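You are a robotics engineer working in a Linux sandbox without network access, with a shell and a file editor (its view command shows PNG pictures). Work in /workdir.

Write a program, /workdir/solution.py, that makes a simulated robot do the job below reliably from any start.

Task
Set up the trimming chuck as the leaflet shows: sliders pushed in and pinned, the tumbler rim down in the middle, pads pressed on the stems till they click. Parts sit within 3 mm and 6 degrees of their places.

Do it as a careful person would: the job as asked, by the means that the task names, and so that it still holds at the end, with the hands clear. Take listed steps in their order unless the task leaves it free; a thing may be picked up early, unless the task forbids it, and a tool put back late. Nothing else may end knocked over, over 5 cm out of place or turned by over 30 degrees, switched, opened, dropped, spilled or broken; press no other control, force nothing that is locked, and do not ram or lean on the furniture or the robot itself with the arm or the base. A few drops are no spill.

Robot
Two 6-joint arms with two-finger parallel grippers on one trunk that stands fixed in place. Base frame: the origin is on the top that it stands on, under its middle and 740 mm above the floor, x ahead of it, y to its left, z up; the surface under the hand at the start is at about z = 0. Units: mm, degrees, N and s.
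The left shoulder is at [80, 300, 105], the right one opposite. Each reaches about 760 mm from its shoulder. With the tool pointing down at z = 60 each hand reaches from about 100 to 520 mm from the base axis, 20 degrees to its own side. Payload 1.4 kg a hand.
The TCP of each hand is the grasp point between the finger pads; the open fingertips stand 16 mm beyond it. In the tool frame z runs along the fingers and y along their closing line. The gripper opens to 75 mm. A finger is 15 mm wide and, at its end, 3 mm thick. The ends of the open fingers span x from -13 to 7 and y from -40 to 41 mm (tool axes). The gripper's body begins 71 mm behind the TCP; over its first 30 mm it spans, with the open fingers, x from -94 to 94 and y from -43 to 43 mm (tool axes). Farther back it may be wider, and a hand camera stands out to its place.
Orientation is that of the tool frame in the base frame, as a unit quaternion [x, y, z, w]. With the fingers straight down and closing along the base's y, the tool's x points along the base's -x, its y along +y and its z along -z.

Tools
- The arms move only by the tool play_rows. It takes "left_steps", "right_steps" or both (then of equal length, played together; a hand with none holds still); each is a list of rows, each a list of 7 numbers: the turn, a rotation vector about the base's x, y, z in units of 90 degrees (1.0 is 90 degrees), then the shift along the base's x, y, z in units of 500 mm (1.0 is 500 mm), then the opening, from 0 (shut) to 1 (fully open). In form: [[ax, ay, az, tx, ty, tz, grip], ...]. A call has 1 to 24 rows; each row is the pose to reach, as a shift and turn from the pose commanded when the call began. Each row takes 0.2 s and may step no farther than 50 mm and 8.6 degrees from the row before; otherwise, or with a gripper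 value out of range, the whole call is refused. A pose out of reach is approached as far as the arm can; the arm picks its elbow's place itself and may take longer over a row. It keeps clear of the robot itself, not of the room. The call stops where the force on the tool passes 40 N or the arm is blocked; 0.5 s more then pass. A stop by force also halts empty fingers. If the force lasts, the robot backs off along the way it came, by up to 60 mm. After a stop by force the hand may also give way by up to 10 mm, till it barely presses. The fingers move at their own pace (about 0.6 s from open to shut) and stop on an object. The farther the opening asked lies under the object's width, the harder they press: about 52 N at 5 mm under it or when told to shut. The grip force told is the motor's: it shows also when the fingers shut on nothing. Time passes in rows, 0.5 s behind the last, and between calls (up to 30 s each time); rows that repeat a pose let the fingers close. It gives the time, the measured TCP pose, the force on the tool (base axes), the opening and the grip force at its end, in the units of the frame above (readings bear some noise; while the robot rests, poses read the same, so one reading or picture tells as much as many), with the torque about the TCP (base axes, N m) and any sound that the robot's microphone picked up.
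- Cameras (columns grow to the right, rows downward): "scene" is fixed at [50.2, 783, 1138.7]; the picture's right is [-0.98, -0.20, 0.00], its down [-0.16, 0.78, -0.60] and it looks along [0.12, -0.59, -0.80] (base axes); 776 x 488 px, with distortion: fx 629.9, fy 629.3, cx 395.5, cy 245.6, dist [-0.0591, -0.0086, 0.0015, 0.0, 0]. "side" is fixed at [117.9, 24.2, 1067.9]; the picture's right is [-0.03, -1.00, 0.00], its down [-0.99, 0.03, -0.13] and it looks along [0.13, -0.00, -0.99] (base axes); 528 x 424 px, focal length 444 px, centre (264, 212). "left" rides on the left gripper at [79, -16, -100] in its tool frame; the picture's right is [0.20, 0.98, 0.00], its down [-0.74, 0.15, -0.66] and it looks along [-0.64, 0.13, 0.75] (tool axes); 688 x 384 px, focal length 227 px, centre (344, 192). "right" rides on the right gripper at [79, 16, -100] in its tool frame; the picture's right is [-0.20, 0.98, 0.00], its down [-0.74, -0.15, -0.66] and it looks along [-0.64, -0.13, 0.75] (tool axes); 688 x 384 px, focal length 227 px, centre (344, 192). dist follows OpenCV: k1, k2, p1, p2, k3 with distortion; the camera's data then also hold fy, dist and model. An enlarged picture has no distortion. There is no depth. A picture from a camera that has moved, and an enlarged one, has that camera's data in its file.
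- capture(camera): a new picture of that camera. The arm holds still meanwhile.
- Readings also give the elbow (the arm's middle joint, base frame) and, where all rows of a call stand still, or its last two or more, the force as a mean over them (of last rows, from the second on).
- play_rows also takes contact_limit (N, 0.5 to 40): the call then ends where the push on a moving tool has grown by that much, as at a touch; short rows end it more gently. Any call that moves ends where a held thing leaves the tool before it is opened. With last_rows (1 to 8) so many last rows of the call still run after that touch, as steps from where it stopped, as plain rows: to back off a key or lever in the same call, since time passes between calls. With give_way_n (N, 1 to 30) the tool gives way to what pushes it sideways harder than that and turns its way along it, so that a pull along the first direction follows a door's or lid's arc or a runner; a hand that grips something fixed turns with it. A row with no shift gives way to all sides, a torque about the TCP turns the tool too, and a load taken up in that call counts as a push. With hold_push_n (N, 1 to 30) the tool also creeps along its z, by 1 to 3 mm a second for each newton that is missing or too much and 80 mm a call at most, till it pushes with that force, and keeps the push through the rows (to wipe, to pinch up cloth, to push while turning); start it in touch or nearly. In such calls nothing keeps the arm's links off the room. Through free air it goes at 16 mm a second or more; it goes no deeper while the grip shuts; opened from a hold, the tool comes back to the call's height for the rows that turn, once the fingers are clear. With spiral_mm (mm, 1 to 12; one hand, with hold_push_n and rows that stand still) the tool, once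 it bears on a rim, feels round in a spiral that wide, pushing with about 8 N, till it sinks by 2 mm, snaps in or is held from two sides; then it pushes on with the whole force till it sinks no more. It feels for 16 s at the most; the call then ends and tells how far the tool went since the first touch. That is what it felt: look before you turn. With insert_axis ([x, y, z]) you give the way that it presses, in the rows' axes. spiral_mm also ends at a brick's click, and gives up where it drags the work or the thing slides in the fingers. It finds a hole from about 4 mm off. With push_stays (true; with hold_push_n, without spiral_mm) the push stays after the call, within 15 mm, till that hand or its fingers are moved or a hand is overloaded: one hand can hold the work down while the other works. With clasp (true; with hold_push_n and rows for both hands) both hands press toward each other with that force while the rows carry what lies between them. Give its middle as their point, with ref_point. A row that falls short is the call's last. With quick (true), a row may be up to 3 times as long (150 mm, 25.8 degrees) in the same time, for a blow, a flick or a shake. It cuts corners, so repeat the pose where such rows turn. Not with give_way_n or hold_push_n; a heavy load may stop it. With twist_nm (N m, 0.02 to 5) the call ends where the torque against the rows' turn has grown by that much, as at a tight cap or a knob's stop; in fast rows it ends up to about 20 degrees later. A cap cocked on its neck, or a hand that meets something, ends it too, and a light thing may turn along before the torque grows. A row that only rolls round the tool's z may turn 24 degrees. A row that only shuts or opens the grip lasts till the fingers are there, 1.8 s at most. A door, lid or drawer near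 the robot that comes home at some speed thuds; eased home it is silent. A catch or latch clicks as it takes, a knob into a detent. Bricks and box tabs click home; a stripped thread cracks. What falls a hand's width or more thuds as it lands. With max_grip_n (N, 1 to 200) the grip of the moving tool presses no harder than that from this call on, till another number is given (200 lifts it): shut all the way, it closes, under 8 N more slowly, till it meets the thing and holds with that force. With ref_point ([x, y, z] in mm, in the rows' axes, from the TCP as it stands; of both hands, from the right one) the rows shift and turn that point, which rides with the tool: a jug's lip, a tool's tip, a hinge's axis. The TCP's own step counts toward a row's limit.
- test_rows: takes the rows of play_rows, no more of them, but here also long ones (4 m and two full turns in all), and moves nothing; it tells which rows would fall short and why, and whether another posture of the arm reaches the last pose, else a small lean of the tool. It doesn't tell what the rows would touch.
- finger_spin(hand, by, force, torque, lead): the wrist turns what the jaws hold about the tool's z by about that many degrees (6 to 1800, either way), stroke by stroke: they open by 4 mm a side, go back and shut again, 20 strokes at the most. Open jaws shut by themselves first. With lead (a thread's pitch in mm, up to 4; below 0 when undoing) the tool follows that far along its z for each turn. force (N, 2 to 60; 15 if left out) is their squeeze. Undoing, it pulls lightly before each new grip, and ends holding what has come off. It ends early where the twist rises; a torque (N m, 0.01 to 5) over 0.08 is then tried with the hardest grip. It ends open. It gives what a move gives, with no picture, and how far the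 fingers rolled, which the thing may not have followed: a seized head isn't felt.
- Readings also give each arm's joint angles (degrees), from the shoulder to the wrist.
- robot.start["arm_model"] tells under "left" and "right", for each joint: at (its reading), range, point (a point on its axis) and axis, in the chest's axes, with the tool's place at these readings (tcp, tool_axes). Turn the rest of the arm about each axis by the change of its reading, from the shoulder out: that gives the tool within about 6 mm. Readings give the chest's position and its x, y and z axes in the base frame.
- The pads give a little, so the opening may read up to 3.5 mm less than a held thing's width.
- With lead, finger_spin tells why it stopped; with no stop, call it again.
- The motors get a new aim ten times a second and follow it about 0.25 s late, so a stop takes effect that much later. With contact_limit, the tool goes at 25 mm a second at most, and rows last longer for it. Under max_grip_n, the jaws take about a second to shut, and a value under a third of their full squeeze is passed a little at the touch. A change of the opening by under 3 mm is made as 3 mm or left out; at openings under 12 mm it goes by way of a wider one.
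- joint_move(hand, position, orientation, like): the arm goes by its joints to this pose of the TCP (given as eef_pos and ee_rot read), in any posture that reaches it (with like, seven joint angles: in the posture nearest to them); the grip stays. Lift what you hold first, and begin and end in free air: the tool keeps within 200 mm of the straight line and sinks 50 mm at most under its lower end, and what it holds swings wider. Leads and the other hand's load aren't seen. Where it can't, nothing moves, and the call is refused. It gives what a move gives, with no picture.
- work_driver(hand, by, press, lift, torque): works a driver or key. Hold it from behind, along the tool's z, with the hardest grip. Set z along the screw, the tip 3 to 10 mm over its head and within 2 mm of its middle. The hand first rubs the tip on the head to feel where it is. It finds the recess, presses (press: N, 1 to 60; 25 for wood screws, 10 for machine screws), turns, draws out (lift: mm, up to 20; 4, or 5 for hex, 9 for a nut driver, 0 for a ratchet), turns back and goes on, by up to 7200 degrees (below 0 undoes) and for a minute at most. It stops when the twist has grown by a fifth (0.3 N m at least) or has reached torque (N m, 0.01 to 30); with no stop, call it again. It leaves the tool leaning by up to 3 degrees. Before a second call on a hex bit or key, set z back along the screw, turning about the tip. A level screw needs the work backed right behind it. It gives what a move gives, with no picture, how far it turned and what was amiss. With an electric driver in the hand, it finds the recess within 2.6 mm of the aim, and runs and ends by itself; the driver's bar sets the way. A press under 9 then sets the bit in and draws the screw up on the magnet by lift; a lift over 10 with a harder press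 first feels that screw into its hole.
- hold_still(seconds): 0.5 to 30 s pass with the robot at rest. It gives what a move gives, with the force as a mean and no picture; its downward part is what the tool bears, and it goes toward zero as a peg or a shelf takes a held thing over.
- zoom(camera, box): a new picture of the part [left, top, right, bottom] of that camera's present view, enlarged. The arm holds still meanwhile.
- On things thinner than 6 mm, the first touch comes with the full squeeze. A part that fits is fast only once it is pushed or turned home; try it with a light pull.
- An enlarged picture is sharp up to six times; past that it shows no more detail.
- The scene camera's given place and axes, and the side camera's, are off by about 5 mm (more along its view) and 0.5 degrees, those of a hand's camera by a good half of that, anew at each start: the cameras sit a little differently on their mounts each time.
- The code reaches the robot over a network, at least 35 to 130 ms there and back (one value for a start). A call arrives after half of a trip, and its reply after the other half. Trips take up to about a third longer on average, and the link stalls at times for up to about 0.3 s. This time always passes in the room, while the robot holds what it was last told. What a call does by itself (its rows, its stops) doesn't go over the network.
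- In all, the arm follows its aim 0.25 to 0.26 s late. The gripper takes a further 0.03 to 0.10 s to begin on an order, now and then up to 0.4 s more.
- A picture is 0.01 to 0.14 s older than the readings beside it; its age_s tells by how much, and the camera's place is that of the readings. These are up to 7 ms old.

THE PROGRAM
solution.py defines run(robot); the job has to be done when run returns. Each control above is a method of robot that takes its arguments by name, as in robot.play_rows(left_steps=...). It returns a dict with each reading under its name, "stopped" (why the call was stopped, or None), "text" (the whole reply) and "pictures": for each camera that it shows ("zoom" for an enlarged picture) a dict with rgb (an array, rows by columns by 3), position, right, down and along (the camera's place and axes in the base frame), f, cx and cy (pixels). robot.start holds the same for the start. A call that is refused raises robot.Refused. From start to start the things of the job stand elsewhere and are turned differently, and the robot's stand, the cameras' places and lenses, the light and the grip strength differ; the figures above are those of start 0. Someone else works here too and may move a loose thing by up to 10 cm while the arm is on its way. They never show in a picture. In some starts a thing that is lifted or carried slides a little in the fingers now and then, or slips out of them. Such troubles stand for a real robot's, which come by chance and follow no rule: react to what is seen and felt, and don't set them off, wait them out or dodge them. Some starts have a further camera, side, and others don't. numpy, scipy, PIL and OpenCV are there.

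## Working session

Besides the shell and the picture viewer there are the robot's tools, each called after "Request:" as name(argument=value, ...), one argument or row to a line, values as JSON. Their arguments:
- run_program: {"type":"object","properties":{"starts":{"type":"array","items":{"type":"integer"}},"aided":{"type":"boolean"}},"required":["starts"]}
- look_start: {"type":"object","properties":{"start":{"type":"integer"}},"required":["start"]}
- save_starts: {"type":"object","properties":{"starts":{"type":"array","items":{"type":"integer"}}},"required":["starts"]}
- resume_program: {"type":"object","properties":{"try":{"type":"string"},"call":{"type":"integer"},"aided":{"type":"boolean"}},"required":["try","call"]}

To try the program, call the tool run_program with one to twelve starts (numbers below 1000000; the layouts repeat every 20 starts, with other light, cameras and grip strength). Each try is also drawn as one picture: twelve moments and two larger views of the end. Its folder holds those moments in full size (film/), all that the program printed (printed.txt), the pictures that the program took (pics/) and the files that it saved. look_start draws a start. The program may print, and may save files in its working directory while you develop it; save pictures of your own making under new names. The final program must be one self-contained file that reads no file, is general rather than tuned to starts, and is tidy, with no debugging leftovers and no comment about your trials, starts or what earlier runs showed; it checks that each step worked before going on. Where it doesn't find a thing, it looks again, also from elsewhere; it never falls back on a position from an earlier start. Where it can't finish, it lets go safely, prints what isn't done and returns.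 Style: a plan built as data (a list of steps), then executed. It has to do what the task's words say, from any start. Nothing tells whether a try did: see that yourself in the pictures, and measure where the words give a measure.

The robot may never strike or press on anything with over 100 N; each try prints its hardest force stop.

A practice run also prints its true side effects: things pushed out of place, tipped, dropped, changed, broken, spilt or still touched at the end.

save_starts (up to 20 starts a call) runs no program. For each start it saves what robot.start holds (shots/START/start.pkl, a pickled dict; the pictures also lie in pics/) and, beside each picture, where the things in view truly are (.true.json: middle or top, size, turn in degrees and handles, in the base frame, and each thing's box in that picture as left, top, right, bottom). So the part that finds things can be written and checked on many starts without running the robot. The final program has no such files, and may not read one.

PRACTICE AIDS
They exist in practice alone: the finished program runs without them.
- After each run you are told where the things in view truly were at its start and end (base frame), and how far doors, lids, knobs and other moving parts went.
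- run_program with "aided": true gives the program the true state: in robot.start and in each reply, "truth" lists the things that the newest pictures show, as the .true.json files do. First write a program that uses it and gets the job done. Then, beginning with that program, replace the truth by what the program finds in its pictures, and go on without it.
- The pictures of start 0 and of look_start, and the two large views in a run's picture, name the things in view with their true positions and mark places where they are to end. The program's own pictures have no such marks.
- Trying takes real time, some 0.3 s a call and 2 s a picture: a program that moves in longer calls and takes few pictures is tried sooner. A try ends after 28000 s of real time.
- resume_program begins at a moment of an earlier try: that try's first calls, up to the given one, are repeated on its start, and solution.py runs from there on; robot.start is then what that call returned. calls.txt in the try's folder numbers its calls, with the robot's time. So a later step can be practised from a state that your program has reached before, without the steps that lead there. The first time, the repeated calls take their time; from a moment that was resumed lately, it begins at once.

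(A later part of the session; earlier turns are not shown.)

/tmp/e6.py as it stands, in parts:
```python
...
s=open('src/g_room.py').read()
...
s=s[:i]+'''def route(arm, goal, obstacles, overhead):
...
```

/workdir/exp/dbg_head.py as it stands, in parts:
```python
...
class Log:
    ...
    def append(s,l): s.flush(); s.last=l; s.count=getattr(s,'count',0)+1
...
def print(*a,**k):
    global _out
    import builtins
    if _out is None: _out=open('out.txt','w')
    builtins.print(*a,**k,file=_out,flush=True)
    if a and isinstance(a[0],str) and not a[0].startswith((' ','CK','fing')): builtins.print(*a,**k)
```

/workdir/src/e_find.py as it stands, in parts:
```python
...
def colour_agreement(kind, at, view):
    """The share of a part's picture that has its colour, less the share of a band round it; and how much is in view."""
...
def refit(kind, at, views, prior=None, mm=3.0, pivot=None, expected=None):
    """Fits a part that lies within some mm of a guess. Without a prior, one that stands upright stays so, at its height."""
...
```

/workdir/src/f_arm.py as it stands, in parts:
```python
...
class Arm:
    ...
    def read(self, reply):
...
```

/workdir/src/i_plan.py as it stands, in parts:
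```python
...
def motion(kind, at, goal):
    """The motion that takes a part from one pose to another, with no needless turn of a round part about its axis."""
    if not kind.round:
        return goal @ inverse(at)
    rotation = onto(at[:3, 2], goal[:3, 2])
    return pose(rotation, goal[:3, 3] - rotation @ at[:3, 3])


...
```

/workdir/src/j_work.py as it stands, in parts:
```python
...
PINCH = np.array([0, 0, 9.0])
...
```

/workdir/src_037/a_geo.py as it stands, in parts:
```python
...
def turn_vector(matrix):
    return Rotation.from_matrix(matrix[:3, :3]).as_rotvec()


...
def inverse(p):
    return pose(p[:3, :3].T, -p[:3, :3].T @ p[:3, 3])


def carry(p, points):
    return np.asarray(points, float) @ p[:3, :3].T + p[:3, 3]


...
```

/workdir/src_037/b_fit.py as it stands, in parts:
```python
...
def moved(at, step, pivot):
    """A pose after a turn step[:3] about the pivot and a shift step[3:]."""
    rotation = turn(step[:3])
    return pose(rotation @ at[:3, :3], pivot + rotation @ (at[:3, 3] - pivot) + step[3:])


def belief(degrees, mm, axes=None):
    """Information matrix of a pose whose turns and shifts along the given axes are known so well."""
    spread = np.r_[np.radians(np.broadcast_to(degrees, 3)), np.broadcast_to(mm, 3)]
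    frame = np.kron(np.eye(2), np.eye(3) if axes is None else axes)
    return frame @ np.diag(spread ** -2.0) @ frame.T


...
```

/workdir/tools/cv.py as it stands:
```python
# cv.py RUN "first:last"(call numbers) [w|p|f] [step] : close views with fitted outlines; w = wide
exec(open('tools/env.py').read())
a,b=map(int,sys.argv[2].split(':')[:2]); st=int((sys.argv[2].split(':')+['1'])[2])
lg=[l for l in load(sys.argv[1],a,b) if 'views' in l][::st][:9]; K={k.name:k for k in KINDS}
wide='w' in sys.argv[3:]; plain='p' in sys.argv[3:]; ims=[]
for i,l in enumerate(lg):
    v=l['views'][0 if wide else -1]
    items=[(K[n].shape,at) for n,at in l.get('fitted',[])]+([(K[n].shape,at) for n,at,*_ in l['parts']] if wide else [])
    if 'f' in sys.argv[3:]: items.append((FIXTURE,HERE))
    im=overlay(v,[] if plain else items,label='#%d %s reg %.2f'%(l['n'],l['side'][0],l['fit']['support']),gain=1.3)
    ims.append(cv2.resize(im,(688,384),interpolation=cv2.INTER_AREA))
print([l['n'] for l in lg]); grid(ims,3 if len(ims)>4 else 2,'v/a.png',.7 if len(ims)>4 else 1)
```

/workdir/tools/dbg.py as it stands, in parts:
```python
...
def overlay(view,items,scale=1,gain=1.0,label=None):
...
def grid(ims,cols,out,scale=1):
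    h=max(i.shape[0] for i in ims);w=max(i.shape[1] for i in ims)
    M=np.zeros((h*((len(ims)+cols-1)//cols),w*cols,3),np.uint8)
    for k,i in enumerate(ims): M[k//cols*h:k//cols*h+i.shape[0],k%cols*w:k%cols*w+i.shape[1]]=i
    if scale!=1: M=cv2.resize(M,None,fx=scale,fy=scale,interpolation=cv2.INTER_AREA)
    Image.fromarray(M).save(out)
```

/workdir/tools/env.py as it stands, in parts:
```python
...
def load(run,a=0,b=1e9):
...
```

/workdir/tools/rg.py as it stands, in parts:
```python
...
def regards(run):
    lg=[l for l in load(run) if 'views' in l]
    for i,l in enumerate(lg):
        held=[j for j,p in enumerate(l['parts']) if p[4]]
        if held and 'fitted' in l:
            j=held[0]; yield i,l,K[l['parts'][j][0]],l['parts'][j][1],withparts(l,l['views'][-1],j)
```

```bash
cd /workdir; cat > tools/cl.py <<'E'
# cl.py RUN a b side : calls
import pickle,sys
c=pickle.load(open(f'/workdir/runs/{sys.argv[1]}/calls.pkl','rb')); a,b=int(sys.argv[2]),int(sys.argv[3]); s=sys.argv[4]
for n,name,k,r in c:
    if a<=n<=b and name not in('zoom',): print(n,name,'t=%.0f'%r.get('time_s',0),r.get(s+'_eef_pos'),r.get(s+'_ft_force'),r.get(s+'_opening'),r.get('stopped'),r.get('heard'))
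E
python tools/cl.py 041_start6 95 145 left; python tools/cv.py 041_start6 "90:135" f
```

```text
95 play_rows t=165 [435.7, 246.8, 67.4] [1.4, -0.7, -1.4] 21.2 None None
96 play_rows t=169 [432.8, 53.5, 86.0] [0.1, -1.1, 0.3] 21.2 None None
97 capture t=0 None None None None None
99 play_rows t=172 [426.9, 57.0, 77.8] [1.6, -0.8, 1.0] 21.2 None None
100 capture t=0 None None None None None
102 play_rows t=176 [426.6, 58.1, 70.7] [1.6, -0.9, -0.1] 21.2 None None
103 capture t=0 None None None None None
105 play_rows t=180 [428.1, 58.0, 64.6] [3.4, -2.7, 0.2] 21.2 None None
106 play_rows t=183 [428.4, 58.7, 66.0] [3.5, -3.2, 1.3] 21.2 None None
107 play_rows t=185 [427.9, 58.3, 65.5] [2.7, -3.5, 1.3] 21.2 None None
108 play_rows t=187 [427.2, 58.5, 59.1] [-1.2, 1.6, 3.8] 21.2 None None
109 play_rows t=189 [426.3, 58.0, 59.1] [-0.3, 0.9, 5.5] 21.2 None None
110 play_rows t=190 [426.8, 58.1, 59.4] [-2.7, 1.0, 0.5] 21.2 None None
111 play_rows t=193 [412.3, 57.2, 58.8] [8.7, -1.8, 0.5] 21.2 None None
112 play_rows t=196 [410.3, 58.9, 58.7] [5.3, 0.9, 1.2] 21.2 None None
113 play_rows t=198 [413.7, 57.0, 59.1] [-2.9, 3.1, -0.8] 21.2 None None
114 capture t=0 None None None None None
116 play_rows t=200 [413.9, 56.9, 59.2] [-0.4, 1.4, -0.7] 21.2 None None
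117 play_rows t=203 [411.1, 57.1, 58.6] [7.5, -0.9, 1.3] 21.2 None None
118 play_rows t=207 [409.9, 58.9, 58.5] [6.5, 1.4, 2.9] 21.2 None None
119 play_rows t=208 [414.0, 57.8, 59.2] [0.8, -0.1, 0.5] 21.2 None None
120 capture t=0 None None None None None
122 play_rows t=210 [414.3, 57.8, 59.2] [-0.3, 0.2, 0.3] 21.2 None None
123 play_rows t=213 [411.0, 57.3, 58.3] [8.4, -2.5, 0.6] 21.2 None None
124 play_rows t=217 [409.2, 59.5, 58.4] [7.1, 1.8, -0.8] 21.2 None None
125 play_rows t=219 [413.3, 57.4, 58.9] [-2.2, 1.7, -2.4] 21.2 None None
126 capture t=0 None None None None None
128 play_rows t=221 [413.8, 57.5, 59.0] [0.4, 1.3, -1.2] 21.2 None None
129 play_rows t=224 [410.9, 57.4, 58.1] [7.9, -1.4, 0.4] 21.2 None None
130 play_rows t=228 [408.2, 60.0, 58.0] [8.6, 1.3, 0.5] 21.2 None None
131 play_rows t=231 [412.8, 58.0, 58.8] [1.8, -1.1, 0.5] 21.2 None None
132 capture t=0 None None None None None
134 play_rows t=234 [415.4, 58.2, 58.7] [-6.8, 3.5, 2.4] 21.2 None None
135 play_rows t=236 [415.6, 58.2, 58.8] [-6.0, 2.9, 1.8] 21.2 None None
136 play_rows t=238 [413.2, 58.1, 65.2] [-0.5, 3.0, -13.0] 21.2 None None
137 play_rows t=243 [314.9, -5.2, 73.3] [-2.2, 1.6, -2.5] 21.3 None None
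138 capture t=0 None None None None None
140 play_rows t=247 [320.0, 8.2, 85.5] [-3.7, 5.2, -3.0] 21.3 None None
141 capture t=0 None None None None None
143 play_rows t=255 [237.4, 268.7, 95.9] [-4.1, -0.7, -0.9] 21.3 None None
144 play_rows t=256 [243.4, 267.9, 74.4] [-1.5, -1.7, 0.0] 21.3 None None
145 capture t=0 None None None None None
[93, 98, 101, 104, 115, 121, 127, 133]
```

View /workdir/v/a.png

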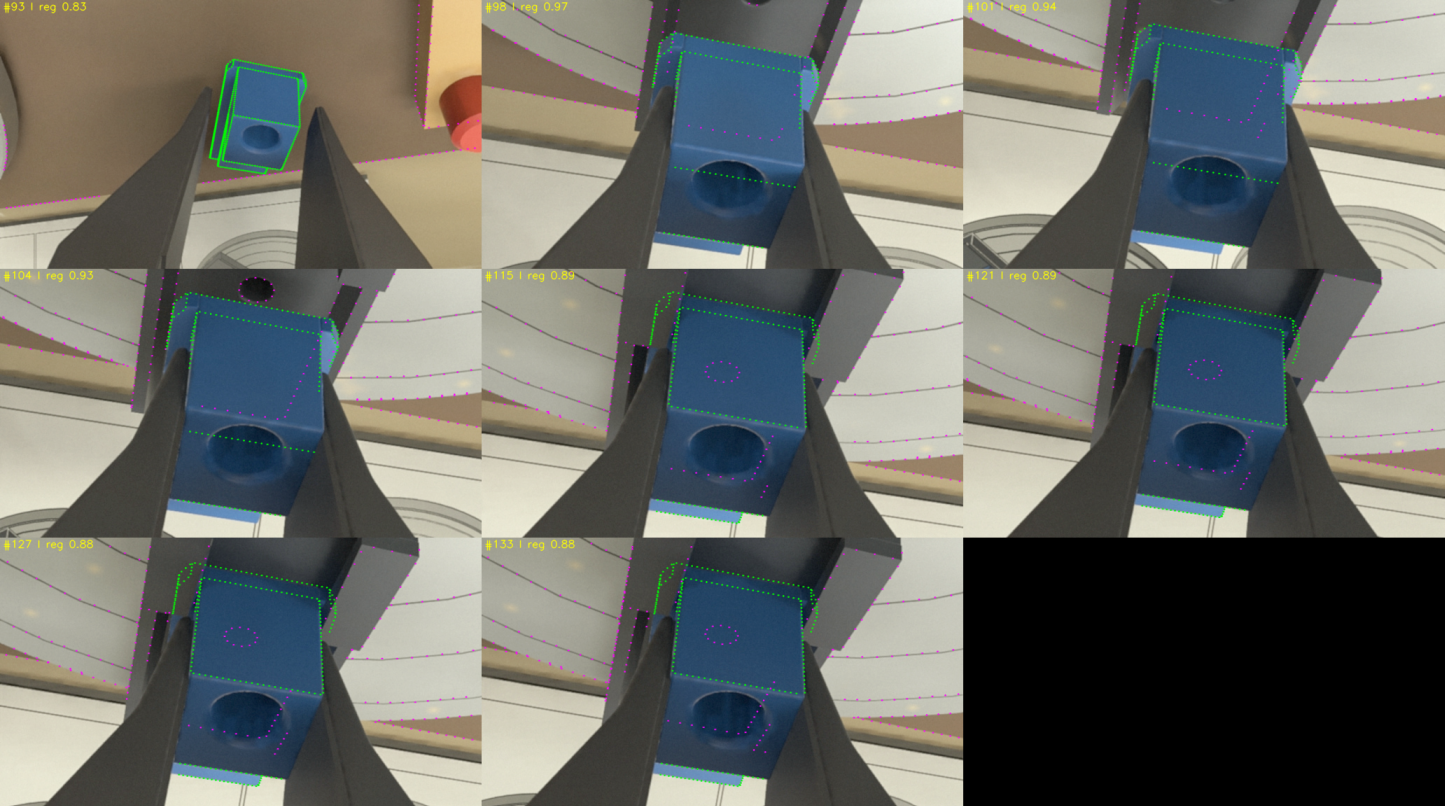

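```bash
cd /workdir; cat src/b_fit.py
```

```text
# ---------------------------------------------------------------- shapes

class Block:
    """A convex solid, given by its corners."""

    def __init__(self, corners):
        self.corners = np.asarray(corners, float)
        planes = ConvexHull(self.corners).equations
        self.planes = planes[np.unique(planes.round(5), axis=0, return_index=True)[1]]
        self.middle = (self.corners.min(0) + self.corners.max(0)) / 2
        self.radius = np.linalg.norm(self.corners - self.middle, axis=1).max()

    def gap(self, points):
        """A lower bound of each point's distance; below zero inside."""
        return (points @ self.planes[:, :3].T + self.planes[:, 3]).max(-1)

    def hides(self, points, eye, grown=0.0):
        """Which points the block covers, seen from the eye."""
        rays = eye - points
        share = np.clip(((self.middle - points) * rays).sum(1) / (rays * rays).sum(1), 0, 1)
        near = np.linalg.norm(points + rays * share[:, None] - self.middle, axis=1) < self.radius + 2 * abs(grown)
        out = np.zeros(len(points), bool)
        if near.any():
            height = points[near] @ self.planes[:, :3].T + self.planes[:, 3] - grown
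            rate = rays[near] @ self.planes[:, :3].T
            cross = -height / np.where(np.abs(rate) < 1e-9, 1e-9, rate)
            enter = np.where(rate <= -1e-9, cross, 0).max(1)
            leave = np.where(rate > -1e-9, cross, 1).min(1)
            out[near] = np.maximum(enter, 0) < np.minimum(leave, 1)
        return out


def box(x, y, z):
    return np.array(list(itertools.product(x, y, z)), float)


def circle(radius, z, count=24, phase=0.0):
    a = np.radians(phase) + np.arange(count) * 2 * np.pi / count
    return np.c_[radius * np.cos(a), radius * np.sin(a), np.full(count, float(z))]


def loop(corners):
    return list(zip(corners, np.roll(corners, -1, 0)))


def box_edges(corners):
    return [(corners[i], corners[i | bit]) for i in range(8) for bit in (1, 2, 4) if not i & bit]


def skin(corners, spacing):
    """Points all over the convex solid with these corners."""
    points = []
    for face in corners[ConvexHull(corners).simplices]:
        count = int(np.linalg.norm(face - np.roll(face, 1, 0), axis=1).max() / spacing) + 1
        points += [np.array([i, j, count - i - j]) @ face / count for i in range(count + 1) for j in range(count + 1 - i)]
    points = np.vstack([corners, points])
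    first = np.unique(np.floor(points / spacing), axis=0, return_index=True)[1]
    return points[np.union1d(first, np.arange(len(corners)))]


class Shape:
    """Convex blocks with the edges, drawn lines and round walls that a camera sees of them."""

    def __init__(self, blocks, edges=(), lines=(), walls=(), spacing=1.5):
        self.blocks = [Block(corners) for corners in blocks]
        self.walls = walls
        self.spacing = spacing
        points, tangents, drawn = [np.zeros((0, 3))], [np.zeros((0, 3))], []
        for is_line, group in enumerate((edges, lines)):
            for a, b in group:
                a, b = np.asarray(a, float), np.asarray(b, float)
                count = max(1, int(np.linalg.norm(b - a) / spacing))
                points.append(a + np.outer((np.arange(count) + 0.5) / count, b - a))
                tangents.append(np.tile(unit(b - a), (count, 1)))
                drawn += [is_line] * count
        self.points, self.tangents = np.vstack(points), np.vstack(tangents)
        self.drawn = np.array(drawn, bool)
        self.corners = np.vstack([block.corners for block in self.blocks])
        self.ends = np.cumsum([len(block.corners) for block in self.blocks])
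        self.middle = (self.corners.min(0) + self.corners.max(0)) / 2
        self.radius = np.linalg.norm(self.corners - self.middle, axis=1).max()

    def gap(self, points):
        return np.min([block.gap(points) for block in self.blocks], 0)

    def hides(self, points, eye, grown=0.0):
        out = np.zeros(len(points), bool)
        for block in self.blocks:
            out |= block.hides(points, eye, grown)
        return out

    def outline(self, eye):
        """Points on all edges and on the limbs of the round walls, their tangents, and which are drawn lines."""
        points, tangents = [self.points], [self.tangents]
        out, bearing = max(math.hypot(eye[0], eye[1]), 1e-6), math.atan2(eye[1], eye[0])
        for r0, z0, r1, z1 in self.walls:
            cosine = (r0 + (r1 - r0) * (eye[2] - z0) / (z1 - z0)) / out
            if abs(cosine) < 0.98:
                count = max(2, int(abs(z1 - z0) / self.spacing * 1.5))
                for a in (bearing - math.acos(cosine), bearing + math.acos(cosine)):
                    low = np.array([r0 * math.cos(a), r0 * math.sin(a), z0])
                    high = np.array([r1 * math.cos(a), r1 * math.sin(a), z1])
                    points.append(low + np.outer((np.arange(count) + 0.5) / count, high - low))
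                    tangents.append(np.tile(unit(high - low), (count, 1)))
        points = np.vstack(points)
        return points, np.vstack(tangents), np.r_[self.drawn, np.zeros(len(points) - len(self.drawn), bool)]


def turned_shape(sections, rims, spacing=1.0):
    """A body of revolution: each section is a convex profile of (radius, z), each rim a visible circle."""
    blocks = [np.vstack([circle(r, z) for r, z in section]) for section in sections]
    edges = [edge for r, z in rims for edge in loop(circle(r, z, 48))]
    walls = [(*a, *b) for section in sections for a, b in zip(section, section[1:]) if b[1] - a[1] > 3]
    return Shape(blocks, edges, walls=walls, spacing=spacing)


# ---------------------------------------------------------------- pictures

class View:
    """A picture without distortion, its camera's pose, and the placed shapes that may stand in front."""

    def __init__(self, picture):
        self.f, self.cx, self.cy = picture["f"], picture["cx"] - 0.5, picture["cy"] - 0.5
        self.rgb = np.ascontiguousarray(picture["rgb"])
        if picture.get("dist") is not None:
            lens = np.array([[self.f, 0, self.cx], [0, picture.get("fy", self.f), self.cy], [0, 0, 1]])
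            plain = np.array([[self.f, 0, self.cx], [0, self.f, self.cy], [0, 0, 1]])
            self.rgb = cv2.undistort(self.rgb, lens, np.asarray(picture["dist"], float), None, plain)
        u, _, vt = np.linalg.svd(np.array([picture["right"], picture["down"], picture["along"]]).T)
        self.camera = pose(u @ vt, picture["position"])
        self.height, self.width = self.rgb.shape[:2]
        self.screens, self.hand, self.valid = [], None, True
        self.cast = np.zeros(2)
        self.layers = {}

    def behind(self, *screens):
        """The same picture with other things in front."""
        view = copy.copy(self)
        view.screens = list(screens)
        return view

    def around(self, point, radius, size):
        """A small square view, as if the camera were turned to a point and showed so many mm round it."""
        small = copy.copy(self)
        sight = point - self.camera[:3, 3]
        small.camera = pose(onto(self.camera[:3, 2], sight) @ self.camera[:3, :3], self.camera[:3, 3])
        small.f, small.cx, small.cy = size / 2 * np.linalg.norm(sight) / radius, (size - 1) / 2, (size - 1) / 2
        small.width, small.height, small.layers = size, size, {}
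        pixels = self.project(small.camera[:3, 3] + small.rays(small.pixels()))
        small.rgb, small.valid = sample(self.smooth() if self.f > 1.5 * small.f else self.rgb, pixels), self.inside(pixels, 0)
        return small

    def pixels(self):
        return np.dstack(np.meshgrid(np.arange(self.width), np.arange(self.height)))

    def smooth(self):
        if "smooth" not in self.layers:
            self.layers["smooth"] = cv2.GaussianBlur(self.rgb.astype(np.float32), (0, 0), 0.7)
        return self.layers["smooth"]

    def project(self, points):
        local = carry(inverse(self.camera), points)
        depth = np.maximum(local[..., 2:], 1e-3)
        return local[..., :2] / depth * self.f + (self.cx, self.cy)

    def rays(self, pixels):
        flat = (np.asarray(pixels, float) - (self.cx, self.cy)) / self.f
        return np.concatenate([flat, np.ones_like(flat[..., :1])], -1) @ self.camera[:3, :3].T

    def at_height(self, pixels, z):
        rays = self.rays(pixels)
        return self.camera[:3, 3] + rays * ((z - self.camera[2, 3]) / np.minimum(rays[..., 2:], -1e-3))

    def inside(self, pixels, border=2):
        return ((pixels >= border) & (pixels < (self.width - 1 - border, self.height - 1 - border))).all(-1)

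    def shows(self, points, border=2):
        """Which points lie in the picture with nothing known in front of them."""
        seen = self.inside(self.project(points), border)
        for shape, at, grown in self.screens:
            back = inverse(at)
            seen[seen] = ~shape.hides(carry(back, points[seen]), carry(back, self.camera[:3, 3]), grown)
        return seen

    def silhouette(self, shape, at):
        mask = np.zeros((self.height, self.width), np.uint8)
        pixels = (np.clip(self.project(carry(at, shape.corners)), -4000, 4000) * 4).astype(np.int32)
        for corners in np.split(pixels, shape.ends[:-1]):
            cv2.fillConvexPoly(mask, cv2.convexHull(corners), 1, shift=2)
        return mask


def sample(image, pixels):
    flat = np.ascontiguousarray(pixels.reshape(len(pixels), -1, 2), np.float32)
    values = cv2.remap(image, flat, None, cv2.INTER_LINEAR, borderMode=cv2.BORDER_REPLICATE)
    return values.reshape(pixels.shape[:-1] + image.shape[2:])


# ---------------------------------------------------------------- fitting shapes to edges

def seen_outline(shape, at, view):
    """The part of a shape's outline that a view shows, in the shape's own frame."""
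    eye = carry(inverse(at), view.camera[:3, 3])
    points, tangents, drawn = shape.outline(eye)
    seen = view.shows(carry(at, points), 4)
    seen[seen] = ~shape.hides(points[seen], eye, -0.12)
    return points[seen], tangents[seen], drawn[seen]


def find_edges(view, points, tangents, drawn, reach):
    """Looks across each model edge for edges in the picture: gives pixel, normal, and the best offsets and strengths."""
    pixels = view.project(points)
    along = view.project(points + 0.1 * tangents) - pixels
    along /= np.maximum(np.linalg.norm(along, axis=1, keepdims=True), 1e-9)
    normals = np.c_[-along[:, 1], along[:, 0]]
    steps = np.arange(-int(reach) - 3, int(reach) + 4)
    grid = (pixels[:, None, None] + normals[:, None, None] * steps[None, :, None, None]
            + along[:, None, None] * np.array([-2.0, -1, 0, 1, 2])[None, None, :, None])
    profile = sample(view.smooth(), grid).mean(2)
    light = 60 + profile.mean((1, 2))[:, None]
    step = np.linalg.norm(profile[:, 3:-1] - profile[:, 1:-3], axis=2)
    grey = profile.mean(2)
    line = np.maximum(grey[:, 4:] + grey[:, :-4] - 2 * grey[:, 2:-2], 0)
    response = np.where(drawn[:, None], line, step) * 120 / light
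    before, middle, after = response[:, :-2], response[:, 1:-1], response[:, 2:]
    peaks = np.where((middle >= before) & (middle > after), middle, 0)
    offsets = steps[3:-3] + 0.5 * (before - after) / np.minimum(before + after - 2 * middle, -1e-6)
    best = np.argsort(-peaks, axis=1)[:, :3]
    return pixels, normals, np.take_along_axis(offsets, best, 1), np.take_along_axis(peaks, best, 1)


def moved(at, step, pivot):
    """A pose after a turn step[:3] about the pivot and a shift step[3:]."""
    rotation = turn(step[:3])
    return pose(rotation @ at[:3, :3], pivot + rotation @ (at[:3, 3] - pivot) + step[3:])


def belief(degrees, mm, axes=None):
    """Information matrix of a pose whose turns and shifts along the given axes are known so well."""
    spread = np.r_[np.radians(np.broadcast_to(degrees, 3)), np.broadcast_to(mm, 3)]
    frame = np.kron(np.eye(2), np.eye(3) if axes is None else axes)
    return frame @ np.diag(spread ** -2.0) @ frame.T


class Fit:
    """A fitted pose, the share of its outline that the pictures confirm, and how well they fix it."""

    def __init__(self, at, support=0.0, count=0, information=None):
        self.at, self.support, self.count, self.information = at, support, count, information


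def edge_terms(view, points, normals, pivot):
    """Change of each point's pixel along its normal for a turn about the pivot and a shift."""
    local = carry(inverse(view.camera), points)
    pull = np.c_[normals, -(normals * local[:, :2]).sum(1) / local[:, 2]] * (view.f / local[:, 2:])
    pull = pull @ view.camera[:3, :3].T
    return np.c_[np.cross(points - pivot, pull), pull]


def fit_edges(shape, at, views, prior, reaches, pivot=None, expected=None):
    """Moves a shape till its outline lies on the pictures' edges; reaches are the search widths in pixels."""
    expected = at if expected is None else expected
    anchor = carry(inverse(at), carry(at, shape.middle) if pivot is None else pivot)
    result = Fit(at)
    for reach in reaches:
        found = []
        for view in views:
            points, tangents, drawn = seen_outline(shape, at, view)
            if len(points) >= 5:
                found.append((view, points, *find_edges(view, carry(at, points), tangents @ at[:3, :3].T, drawn, reach)))
        if not found:
            return Fit(at)
        for width in reach * np.array([0.8, 0.6, 0.45, 0.35, 0.35]):
            centre = carry(at, anchor)
            information, pull, confirmed = np.zeros((6, 6)), np.zeros(6), []
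            for view, points, pixels, normals, offsets, strengths in found:
                placed = carry(at, points)
                misses = offsets - ((view.project(placed) - pixels) * normals).sum(1)[:, None]
                trust = strengths ** 2 / (strengths ** 2 + 100) / (1 + (misses / width) ** 2) ** 2
                pick = trust.argmax(1)[:, None]
                miss, weight, strength = (np.take_along_axis(a, pick, 1)[:, 0] for a in (misses, trust, strengths))
                terms = edge_terms(view, placed, normals, centre)
                weight = weight / (1.0 + width ** 2)
                information += (terms * weight[:, None]).T @ terms
                pull += terms.T @ (weight * miss)
                confirmed.append((np.abs(miss) < max(1.0, view.f / 700)) & (strength > 5))
            drift = np.r_[turn_vector(at[:3, :3] @ expected[:3, :3].T), centre - carry(expected, anchor)]
            at = moved(at, np.linalg.solve(information + prior, pull - prior @ drift), centre)
        confirmed = np.concatenate(confirmed)
        result = Fit(at, confirmed.mean(), int(confirmed.sum()), information)
    return result


# ---------------------------------------------------------------- searching pictures

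def in_batches(score, poses, points):
    """Scores for many poses of a set of points."""
    poses = np.asarray(poses)
    return np.concatenate([score(points @ batch[:, :3, :3].transpose(0, 2, 1) + batch[:, None, :3, 3])
                           for batch in np.array_split(poses, len(poses) // 500 + 1)])


def shade_match(view, shaded, poses):
    """How well light and dark in the picture go with those of shaded points at each of the poses."""
    points, shades = shaded
    if "shades" not in view.layers:
        grey = np.log(cv2.GaussianBlur(view.rgb.mean(2, dtype=np.float32), (0, 0), 2) + 20)
        free = 1 - np.max([view.silhouette(shape, at) for shape, at, _ in view.screens], 0)
        view.layers["shades"] = np.dstack([grey, np.pad(free[2:-2, 2:-2], 2)]).astype(np.float32)

    def score(placed):
        grey, free = np.moveaxis(sample(view.layers["shades"], view.project(placed)), -1, 0)
        count = free.sum(1, keepdims=True) + 1e-3
        a, b = (free * (v - (v * free).sum(1, keepdims=True) / count) for v in (grey, shades))
        return (a * b).sum(1) / np.sqrt(((a * a).sum(1) + 0.02 * count[:, 0]) * (b * b).sum(1) + 1) * free.mean(1) ** 0.5

    return in_batches(score, poses, points)


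def edge_match(view, shape, poses):
    """How strong the picture's edges are along a shape's edges at each of some poses that differ little."""
    if "slopes" not in view.layers:
        grey = cv2.GaussianBlur(np.log(view.rgb.mean(2, dtype=np.float32) + 20), (0, 0), 2)
        view.layers["slopes"] = np.dstack(np.gradient(grey)[::-1])
    points, tangents, _ = (items[::3] for items in shape.outline(carry(inverse(poses[0]), view.camera[:3, 3])))
    along = view.project(carry(poses[0], points + 0.1 * tangents)) - view.project(carry(poses[0], points))
    normals = np.c_[-along[:, 1], along[:, 0]] / np.linalg.norm(along, axis=1, keepdims=True)

    def score(placed):
        pixels = view.project(placed)
        strength = abs((sample(view.layers["slopes"], pixels) * normals).sum(-1)) * view.inside(pixels)
        return (strength / (strength + 0.02)).mean(1)

    return in_batches(score, poses, points)


def climb(score, at, pivot, degrees, mm):
    """The best-scoring pose near a first guess, by drawing poses in ever narrower clouds."""
    chance = np.random.default_rng(0)
    spread = np.r_[np.radians(np.broadcast_to(degrees, 3)), np.broadcast_to(mm, 3)]
    mean, cloud = np.zeros(6), np.eye(6)
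    for _ in range(8):
        steps = chance.multivariate_normal(mean, cloud, 200)
        scores = score([moved(at, step * spread, pivot) for step in steps]) - 0.002 * (steps ** 2).sum(1)
        best = steps[np.argsort(-scores)[:20]]
        mean, cloud = best.mean(0), 1.4 * np.cov(best.T) + 0.002 * np.eye(6)
    return moved(at, mean * spread, pivot)


def flat_poses(xs, ys, yaws):
    return [pose(rotation, (x, y, 0)) for rotation in (about(Z, yaw) for yaw in yaws) for x in xs for y in ys]
```

```bash
cd /workdir; cat src/e_find.py; cat tools/rg.py; cat tools/dbg.py
```

```text
# ---------------------------------------------------------------- finding the fixture, the leaflet, the fingers

def find_fixture(view):
    """Fits the fixture in a view whose camera is known only roughly, in the robot's frame."""
    poses = flat_poses(np.arange(180, 520, 12), np.arange(-280, 281, 12), np.arange(-60, 60, 12))
    match = functools.partial(shade_match, view, PLATE_SHADES)
    at = poses[match(poses).argmax()]
    at = climb(match, at, at[:3, 3], (3, 3, 5), (8, 8, 12))
    fits = [fit_edges(FIXTURE, at @ channel, [view], belief(3, 8), [8, 6, 4, 3, 2]) for channel in CHANNELS]
    return max(fits, key=lambda fit: fit.count * fit.support)


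def find_leaflet(views):
    def match(poses):
        return sum(shade_match(view, LEAFLET_SHADES, poses) for view in views)

    poses = flat_poses(np.arange(145, 290, 8), np.arange(-240, 241, 12), np.arange(-24, 25, 4))
    at = climb(match, poses[match(poses).argmax()], 200 * X, (0.01, 0.01, 3), (6, 8, 0.01))
    return fit_edges(LEAFLET, at, views, belief((0.05, 0.05, 2), (5, 5, 0.1)), [6, 4, 3, 2])


def find_fingers(views):
    """Fits the open fingers in views whose cameras stand where they are meant to, in the tool frame."""
    camera = views[0].camera
    across = np.arange(-10, 10.1, 0.7)
    poses = [pose(None, camera[:3, :3] @ shift) for shift in itertools.product(across, across, np.arange(-12, 13, 3))]
    at = poses[sum(edge_match(view, OPEN_FINGERS, poses) for view in views).argmax()]
    return fit_edges(OPEN_FINGERS, at, views, belief(0.3, 4), [7, 5, 3, 2], pivot=camera[:3, 3])


# ---------------------------------------------------------------- finding parts

GROUND = Shape([block.corners for block in TABLE.blocks + FIXTURE.blocks + RING.blocks])
BOARD, PLATE, RACKS, LANES = (Shape([block.corners for block in FIXTURE.blocks[some]]) for some in np.s_[:1, 1:2, 2:4, 4:])
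WORK_AREA = np.array([[-300, -470], [230, 440]])
WOBBLES = np.array([pose(turn(np.radians([x, y, 0]))) @ pose(None, -sunk * Z) for sunk in (7, 4, 10)
                    for x, y in itertools.product(sorted(range(-12, 13, 2), key=abs), repeat=2)])


def colour_ratios(rgb):
    light = np.log(rgb + 4)
    return light[..., :2] - light[..., 1:]


def plate_colour(views):
    """The colour cast of a camera, from the grey plate."""
    points = PLATE_SHADES[0][PLATE_SHADES[1] == 1]
    seen = [sample(view.smooth(), view.project(points))[view.shows(points)] for view in views]
    return np.median(colour_ratios(np.vstack(seen)), 0)


def steel(view):
    """For each pixel, up to 1 where it stands out as bare steel does: darker than the plate, else lighter and bluer."""
    def disc(mm):
        return cv2.getStructuringElement(cv2.MORPH_ELLIPSE, (2 * round(mm * view.f / 200) + 1,) * 2)

    def local_mean(image):
        return cv2.blur(cv2.blur(image.astype(np.float32), disc(25).shape), disc(25).shape)

    board, plate, racks, lanes = (view.silhouette(shape, HERE) > 0 for shape in (BOARD, PLATE, RACKS, LANES))
    free = np.all([view.silhouette(shape, at) == 0 for shape, at, _ in [(RING, HERE, 0), *view.screens]], 0) & view.valid
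    on_board, on_plate = (~lanes & (ground_under(view.at_height(view.pixels(), z)) == z) for z in (BOARD_TOP, PLATE_TOP))
    light, signal = np.log(view.smooth() + 10), np.zeros(free.shape)
    for ground in (~board & ~plate & ~lanes, on_board & ~plate & ~racks, racks & ~plate, on_plate, lanes):
        bare = cv2.erode((ground & free).astype(np.uint8), disc(1.8)) > 0
        if bare.any():
            change = light - np.median(light[bare], 0)
            for _ in range(2):
                weight = np.dstack([bare / (1 + (change ** 2).sum(2) / 0.05) ** 2] * 3)
                change = light - local_mean(light * weight) / (local_mean(weight) + 1e-6)
            lighter, bluer = change[bare].mean(1), change[bare] @ (-1, 0, 1)
            signal[bare] = (-lighter if ground is on_plate else lighter / 3 if ground is lanes
                            else np.maximum(lighter, 0) / 2 + np.maximum(bluer, 0) * 1.5)
    return cv2.morphologyEx(np.clip((signal - 0.18) / 0.08, -1, 1).astype(np.float32), cv2.MORPH_CLOSE, disc(2.5))


def paint(kind, view):
    """For each pixel, from -1 where it hasn't a kind's colour to 1 where it has."""
    if kind.tint is None:
        return steel(view)
    if kind.name not in view.layers:
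        u, v = np.moveaxis(colour_ratios(view.smooth()) - view.cast, -1, 0)
        view.layers[kind.name] = np.clip(kind.tint(u, v) / 0.04, -1, 1) * (view.smooth().max(2) > 22)
    return view.layers[kind.name].astype(np.float32)


def open_pixels(view, distance):
    """Pixels where nothing known stands in front of something this far from the camera."""
    points = view.camera[:3, 3] + distance * view.rays(view.pixels()).reshape(-1, 3)
    return cv2.erode(view.shows(points, -1).reshape(view.height, view.width).astype(np.uint8), np.ones((3, 3)))


def colour_agreement(kind, at, view):
    """The share of a part's picture that has its colour, less the share of a band round it; and how much is in view."""
    small = view.around(carry(at, kind.painted.middle), kind.painted.radius * 1.5, 64)
    free = open_pixels(small, distance_to(view, carry(at, kind.painted.middle)) - kind.painted.radius / 2) * small.valid
    whole = small.silhouette(kind.painted, at)
    others = [small.silhouette(shape, place) for shape, place, _ in view.screens if shape is kind.shape]
    inside, band = whole * free, (cv2.dilate(whole, np.ones((7, 7))) - whole) * free * (1 - np.max(others + [0 * whole], 0))
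    colour = (paint(kind, small) + 1) / 2
    return ((colour * inside).sum() / (inside.sum() + 1) - (colour * band).sum() / (band.sum() + 20),
            inside.sum() / (whole.sum() + 1))


def height_over_ground(kind, at):
    return GROUND.gap(carry(at, kind.skin)).min()


def is_upright(at):
    return at[2, 2] > 0.9995


def distance_to(view, point):
    return np.linalg.norm(point - view.camera[:3, 3])


def refit(kind, at, views, prior=None, mm=3.0, pivot=None, expected=None):
    """Fits a part that lies within some mm of a guess. Without a prior, one that stands upright stays so, at its height."""
    if prior is None:
        prior = belief((0.2, 0.2, 8), (3, 3, 0.7)) if is_upright(at) else belief(8, 3)
    middle, radius = carry(at, kind.shape.middle), kind.shape.radius + 12
    views = [view.behind(*view.screens, (FIXTURE, HERE, -1.0)) for view in views]
    scales = [view.f / distance_to(view, middle) for view in views]
    coarse = [view.around(middle, radius, int(4 * radius)) if scale > 2.5 else view for view, scale in zip(views, scales)]
    expected = at if expected is None else expected
    fit = fit_edges(kind.shape, at, coarse, prior, [max(3, mm * min(max(scales), 2)), 3, 2], pivot, expected)
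    if max(scales) > 2.5:
        fit = fit_edges(kind.shape, fit.at, views, prior, [max(scales) * 0.7 + 2, 4, 3], pivot, expected)
    return fit


def in_hole(kind, at):
    """Whether a part stands in a hole, or is stuck aslant in the mouth of one."""
    mouths = (carry(inverse(at), hole[:3, 3] + depth * Z) for hole, depth in kind.holes)
    return (any(not differ(kind, at, hole, 4, 8) for hole, _ in kind.holes)
            or 0.7 < at[2, 2] < 0.99 and any(math.hypot(x, y) < 3 and 0 < z < 14 for x, y, z in mouths))


def merit(kind, fit, views):
    """How well some views bear out a fitted part: near 1 for a true one."""
    socketed = seat_entered(kind, fit.at) is not None or in_hole(kind, fit.at)
    afloat = 0 if socketed else max(0, abs(height_over_ground(kind, fit.at)) - 2) / 15
    if socketed and kind.tint is None:
        return fit.support * min(1, fit.count / 40)
    agreements, shares = np.array([colour_agreement(kind, fit.at, view) for view in views]).T
    agreement = agreements @ shares / (shares.sum() + 1e-3)
    if kind.tint is None:
        agreement = 0.35 + 0.6 * agreement
    return (fit.support + agreement) / 2 * min(1, 0.4 + shares.max()) - afloat - 0.04 * (not is_upright(fit.at))


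def hole_side(at, view):
    """How surely an enlarged view shows that a pad's hole is in its foot (up to 1), or in its top (down to -1)."""
    sight = unit(view.camera[:3, 3] - carry(at, PAD.shape.middle)) @ at[:3, 2]
    rings = carry(at, [circle(radius, 20 * (sight > 0)) for radius in (3.2, 7, 10.8)])
    seen = view.shows(rings.reshape(-1, 3)).reshape(3, -1).all(0)
    if not seen.any() or view.f < 2 * distance_to(view, at[:3, 3]):
        return 0.0
    shades = np.log(sample(view.smooth(), view.project(rings[:, seen])).sum(-1) + 12)
    at_rim, on_face = abs(np.diff(shades, axis=0)).mean(1)
    holed = np.clip((at_rim - on_face - 0.09) / 0.06, -1, 1)
    return -np.sign(sight) * holed * seen.mean() * np.clip((abs(sight) - 0.15) / 0.25, 0, 1)


def guesses_for(kind, view, pixel, tries):
    """Some poses that a part seen at a pixel may have: loose, in its places, or stuck aslant in a hole's mouth."""
    guesses = (guesses_by_colour if kind.tint else guesses_by_outline)(kind, view, pixel, tries)
    for hole, depth in kind.holes:
        if covers(kind, hole, view, pixel):
            mouth = hole[:3, 3] + depth * Z
            groups = [pose(rest, mouth) @ WOBBLES for rest in leanings(15, 30)]
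            guesses += best_outlines(kind, view.around(mouth + 20 * Z, 45, 270), groups)[:2]
    return guesses


def best_outlines(kind, view, groups):
    """Out of each group of like poses, the one that has a part's outline best on the picture's edges; the best first."""
    scores = [edge_match(view, kind.shape, poses) for poses in groups]
    return [groups[k][scores[k].argmax()] for k in np.argsort([-score.max() for score in scores])]


def guesses_by_colour(kind, view, pixel, tries):
    """Some poses, all different, in which a part would cover a patch of its colour."""
    middle = kind.painted.middle
    rough = view.at_height(pixel, BOARD_TOP + middle[2])
    small = view.around(rough, kind.painted.radius * 2.4, 84)
    signal = paint(kind, small) * open_pixels(small, distance_to(view, rough) - kind.painted.radius) * small.valid
    floors = [0.0, BOARD_TOP] + [PLATE_TOP, CHANNEL_FLOOR] * bool(np.hypot(rough[0], rough[1]) < 150)
    guesses = []
    for rest, floor in itertools.product(kind.rests, floors):
        height = floor - ((kind.shape.corners - middle) @ rest[2]).min()
        at = pose(rest, small.at_height(np.array([small.cx, small.cy]), height) - rest @ middle)
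        stamp = small.silhouette(kind.painted, at)[18:-18, 18:-18].astype(np.float32)
        _, score, _, corner = cv2.minMaxLoc(cv2.matchTemplate(signal, stamp, cv2.TM_CCORR))
        place = small.at_height(np.array([small.cx, small.cy]) + corner - 18, height)
        guesses.append((score, pose(rest, place - rest @ middle)))
    guesses = [at for _, at in sorted(guesses, key=lambda guess: -guess[0])]
    guesses = [at for at in guesses[:40 * tries] if abs(height_over_ground(kind, at)) < (3 if is_upright(at) else 6)]
    chosen = [at for at in (*kind.racked, *kind.seats) if covers(kind, at, view, pixel)]
    chosen += [at for at in guesses if is_upright(at)][:1]
    for at in guesses:
        if len(chosen) <= tries and all(differ(kind, at, other, 5, 25) for other in chosen):
            chosen.append(at)
    return chosen


def guesses_by_outline(kind, view, pixel, tries):
    """Some poses, all different, in which a rod near a pixel would have its outline on the picture's edges."""
    middle = view.at_height(pixel, 28)
    places = np.array([shifted(at, middle) for at in flat_poses(*[np.arange(-30, 31, 1.5)] * 2, [0])])
    places[:, 2, 3] = np.interp(ground_under(places[:, :3, 3]), (0, BOARD_TOP, PLATE_TOP), (6, BOARD_TOP + 6, PLATE_TOP + 11))
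    groups = [places @ pose(about(Z, yaw) @ about(Y, 90)) @ pose(None, -kind.shape.middle) for yaw in range(0, 360, 5)]
    chosen = [at for at in (*kind.racked, *kind.seats) if covers(kind, at, view, pixel)]
    for at in best_outlines(kind, view.around(middle, 68, 408), groups):
        if len(chosen) <= tries and all(differ(kind, at, other, 6, 12) for other in chosen):
            chosen.append(at)
    return chosen


def levelled(kind, at):
    """The same pose; a round part that lies is turned about its axis till its y, along which the fingers close, is level."""
    if not kind.round or at[2, 2] > 0.9:
        return at
    return pose(about(Z, math.degrees(math.atan2(at[1, 2], at[0, 2]))) @ about(Y, angle(at[:3, 2], Z)), at[:3, 3])


def best_fit(kind, guesses, views):
    """The pose, fitted from one of the guesses, that the views bear out best, and its merit."""
    fits = [refit(kind, at, views) for at in guesses]
    return max([(levelled(kind, fit.at), merit(kind, fit, views)) for fit in fits] + [(HERE, -1)], key=lambda found: found[1])


def offset(kind, a, b):
    """How far two poses of a part lie apart (mm, degrees); a round part's turn about its axis doesn't count."""
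    distance = np.linalg.norm(carry(a, kind.shape.middle) - carry(b, kind.shape.middle))
    return distance, angle(a[:3, 2], b[:3, 2]) if kind.round else apart(a, b)[1]


def differ(kind, a, b, mm, degrees):
    distance, turned = offset(kind, a, b)
    return distance > mm or turned > degrees


def seat_entered(kind, at):
    """The seat that a part is in, wholly or in part, or None."""
    for seat, home in enumerate(kind.seats):
        way = kind.way_out(seat)
        share = np.clip((at - home)[:3, 3] @ way / (way @ way), 0, 0.8)
        if not differ(kind, at, shifted(home, share * way), 3, 8):
            return seat
    return None


def covers(kind, at, view, pixel):
    """Whether a pixel lies on or next to a part."""
    sight = carry(at, kind.painted.middle) - view.camera[:3, 3]
    return np.linalg.norm(np.cross(sight, unit(view.rays(pixel)))) < kind.painted.radius + 4


def patches(kind, view):
    """The middles of patches of a kind's colour that nothing known explains and that may be such a part."""
    coloured = (paint(kind, view) > 0).astype(np.uint8)
    for shape, at, _ in view.screens:
        if shape is kind.shape or shape.radius > 100:
            coloured &= 1 - cv2.dilate(view.silhouette(shape, at), np.ones((5, 5)))
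    _, _, stats, middles = cv2.connectedComponentsWithStats(cv2.morphologyEx(coloured, cv2.MORPH_OPEN, np.ones((3, 3))))
    found = []
    for k in np.argsort(-stats[1:, 4]) + 1:
        place = view.at_height(middles[k], BOARD_TOP + kind.painted.middle[2])
        depth = carry(inverse(view.camera), place)[2]
        size = stats[k, 4] / (view.f * kind.painted.radius / depth) ** 2
        within = (place[:2] > WORK_AREA[0]).all() and (place[:2] < WORK_AREA[1]).all()
        if within and (0.35 < size < 12 if kind.tint else 0.12 < size < 3) and np.linalg.norm(place - view.camera[:3, 3]) < 400:
            found.append(middles[k])
    return found
exec(open('tools/env.py').read())
K={k.name:k for k in KINDS}
def withparts(l,v,skip):
    return v.behind(v.screens[0],*[(K[n].shape,at,.3) for j,(n,at,m,s,h) in enumerate(l['parts']) if j!=skip])
def regards(run):
    lg=[l for l in load(run) if 'views' in l]
    for i,l in enumerate(lg):
        held=[j for j,p in enumerate(l['parts']) if p[4]]
        if held and 'fitted' in l:
            j=held[0]; yield i,l,K[l['parts'][j][0]],l['parts'][j][1],withparts(l,l['views'][-1],j)
import pickle
from PIL import Image
np.set_printoptions(precision=2,suppress=True,linewidth=200)
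def overlay(view,items,scale=1,gain=1.0,label=None):
    im=np.clip((view.rgb/255.)**(1/gain)*255,0,255).astype(np.uint8)
    im=cv2.resize(im,None,fx=scale,fy=scale,interpolation=cv2.INTER_CUBIC)
    for k,(shape,at) in enumerate(items):
        p,_,_=seen_outline(shape,at,view)
        for u in (view.project(carry(at,p))+0.5)*scale-0.5:
            cv2.circle(im,(int(round(u[0]*16)),int(round(u[1]*16))),10,[(0,255,0),(255,0,255),(0,255,255)][k%3],-1,cv2.LINE_AA,4)
    if label: cv2.putText(im,label,(4,14),0,0.5,(255,255,0),1,cv2.LINE_AA)
    return im
def grid(ims,cols,out,scale=1):
    h=max(i.shape[0] for i in ims);w=max(i.shape[1] for i in ims)
    M=np.zeros((h*((len(ims)+cols-1)//cols),w*cols,3),np.uint8)
    for k,i in enumerate(ims): M[k//cols*h:k//cols*h+i.shape[0],k%cols*w:k%cols*w+i.shape[1]]=i
    if scale!=1: M=cv2.resize(M,None,fx=scale,fy=scale,interpolation=cv2.INTER_AREA)
    Image.fromarray(M).save(out)
```

```bash
cd /workdir; cat > tools/sl1.py <<'E'
exec(open('tools/rg.py').read())
ims=[]
for i,l,kind,at,v in regards('041_start6'):
    if l['n'] not in (98,104,115,133): continue
    tool=l['tool']; pivot=carry(tool,PINCH)
    if l['n']==98: in_hand=inverse(tool)@at
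    exp=tool@in_hand
    res=[]
    for d in (0,-8,8,-15,15):
      for x,z in ((0,0),(-5,0),(5,0),(0,3),(0,6),(0,-3),(-3,3),(3,3),(0,12)):
        g=moved(exp,np.r_[tool[:3,1]*math.radians(d),tool[:3,:3]@(x,0,z)],pivot)
        f=refit(kind,g,[v],belief((0.5,8,0.5),(3,0.4,3),tool[:3,:3]),3,pivot)
        ch=inverse(tool)@motion(kind,exp,f.at)@tool
        res.append((f.support,f.count,carry(ch,PINCH)-PINCH,np.degrees(turn_vector(ch)),f.at,colour_agreement(kind,f.at,v)))
    res.sort(key=lambda r:-r[0])
    print(l['n'])
    seen=[]
    for r in res:
        if all(abs(r[2]-s[2]).max()>1 or abs(r[3]-s[3]).max()>2 for s in seen):
            seen.append(r); print('  %.2f'%r[0],r[1],r[2],r[3],np.round(r[5],2),r[4][:3,3])
            if len(seen)>5: break
    f=refit(kind,exp,[v],belief((0.3,2,0.3),(1,0.25,0.7),tool[:3,:3]),2,pivot); ch=inverse(tool)@motion(kind,exp,f.at)@tool
    print('  plain %.2f'%f.support,f.count,carry(ch,PINCH)-PINCH,np.degrees(turn_vector(ch)),colour_agreement(kind,f.at,v))
    ims+=[overlay(v,[(kind.shape,exp)],gain=1.6,label='%d expected'%l['n']),overlay(v,[(kind.shape,seen[0][4])],gain=1.6,label='best')]
grid(ims[:6],2,'v/a.png')
E
python tools/sl1.py
```

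```text
98
  0.82 184 [-0.83  0.16 -1.19] [ 0.22 -0.11 -0.01] [0.94 0.69] [96.38 -3.33 60.39]
  0.73 152 [-1.85  0.12 -0.83] [0.34 4.04 0.46] [0.92 0.68] [95.91 -3.53 59.  ]
  0.72 134 [-2.65 -0.06 -1.41] [-0.1  10.84  0.19] [0.91 0.68] [93.91 -3.46 57.96]
  0.66 139 [-1.16  0.09  2.3 ] [0.13 8.28 0.33] [0.69 0.71] [94.19 -3.46 54.66]
  0.63 153 [-0.03  0.01 -1.46] [ 0.07 -3.46  0.42] [0.9 0.7] [96.7  -3.51 61.57]
  0.58 147 [0.12 0.08 1.88] [ 0.15 -0.27  0.35] [0.83 0.7 ] [96.09 -3.48 57.25]
  plain 0.58 131 [-0.92  0.08 -0.12] [0.12 2.52 0.19] (np.float64(0.8850288402507239), np.float64(0.6794871794871795))
104
  0.79 179 [-0.7   0.14 -1.37] [ 0.42 -0.08  0.11] [0.92 0.69] [93.11 -0.32 51.11]
  0.76 176 [ 0.04 -0.09 -3.08] [-0.17  0.75 -0.05] [0.91 0.7 ] [91.57 -0.27 52.15]
  0.72 151 [-1.73  0.12 -0.99] [0.44 4.01 0.46] [0.89 0.68] [92.92 -0.44 49.67]
  0.68 128 [-2.58 -0.13 -1.62] [-0.16 11.25  0.1 ] [0.89 0.69] [91.   -0.37 48.24]
  0.62 133 [-1.27  0.06  2.18] [ 0.27 10.25  0.35] [0.66 0.71] [91.47 -0.42 44.52]
  0.61 150 [ 0.69 -0.23 -2.07] [-0.49 -5.06  0.04] [0.88 0.71] [92.97 -0.3  53.15]
  plain 0.58 131 [-0.85  0.06 -0.32] [0.2  2.57 0.24] (np.float64(0.8723533911274416), np.float64(0.6826568265682657))
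115
  0.72 118 [-1.86  0.16 -0.82] [0.1  3.97 0.15] [0.88 0.68] [81.2  -0.14 38.5 ]
  0.71 136 [-0.3   0.13 -1.76] [-0.08 -0.13 -0.05] [0.89 0.7 ] [80.66 -0.04 40.28]
  0.70 85 [-1.36  0.21  2.33] [-0.16 10.37  0.01] [0.64 0.71] [79.67  0.03 33.3 ]
  0.69 89 [-0.01 -0.25 -0.01] [0.07 9.06 0.07] [0.72 0.71] [78.04 -0.55 35.4 ]
  0.64 87 [ 0.18 -0.23  0.09] [ 0.01  6.69 -0.  ] [0.71 0.71] [78.72 -0.48 36.01]
  0.59 71 [-1.87  0.2   2.82] [-0.22 14.11 -0.05] [0.63 0.73] [78.95  0.04 31.93]
  plain 0.60 94 [-0.38  0.15 -0.65] [ 0.05  2.39 -0.  ] (np.float64(0.8621421779095103), np.float64(0.6925925925925925))
133
  0.76 147 [-0.49  0.18 -1.55] [-0.01 -0.17 -0.02] [0.87 0.7 ] [81.09  0.91 41.42]
  0.73 91 [-1.38  0.18  2.31] [-0.2  10.57 -0.05] [0.65 0.72] [80.11  0.91 34.46]
  0.71 119 [-1.93  0.13 -0.75] [0.14 3.95 0.19] [0.86 0.68] [81.53  0.76 39.74]
  0.70 95 [-0.59  0.02  1.37] [-0.29  7.33  0.03] [0.69 0.7 ] [80.1   0.78 36.07]
  0.65 93 [ 0.26 -0.06 -0.53] [-0.39  8.99 -0.15] [0.72 0.72] [78.    0.71 36.91]
  0.62 92 [-2.46 -0.11 -2.56] [-0.23 14.35 -0.07] [0.85 0.71] [77.79  0.57 38.17]
  plain 0.60 96 [-0.3   0.14 -0.79] [0.09 2.41 0.05] (np.float64(0.8603652320684388), np.float64(0.6900369003690037))
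```

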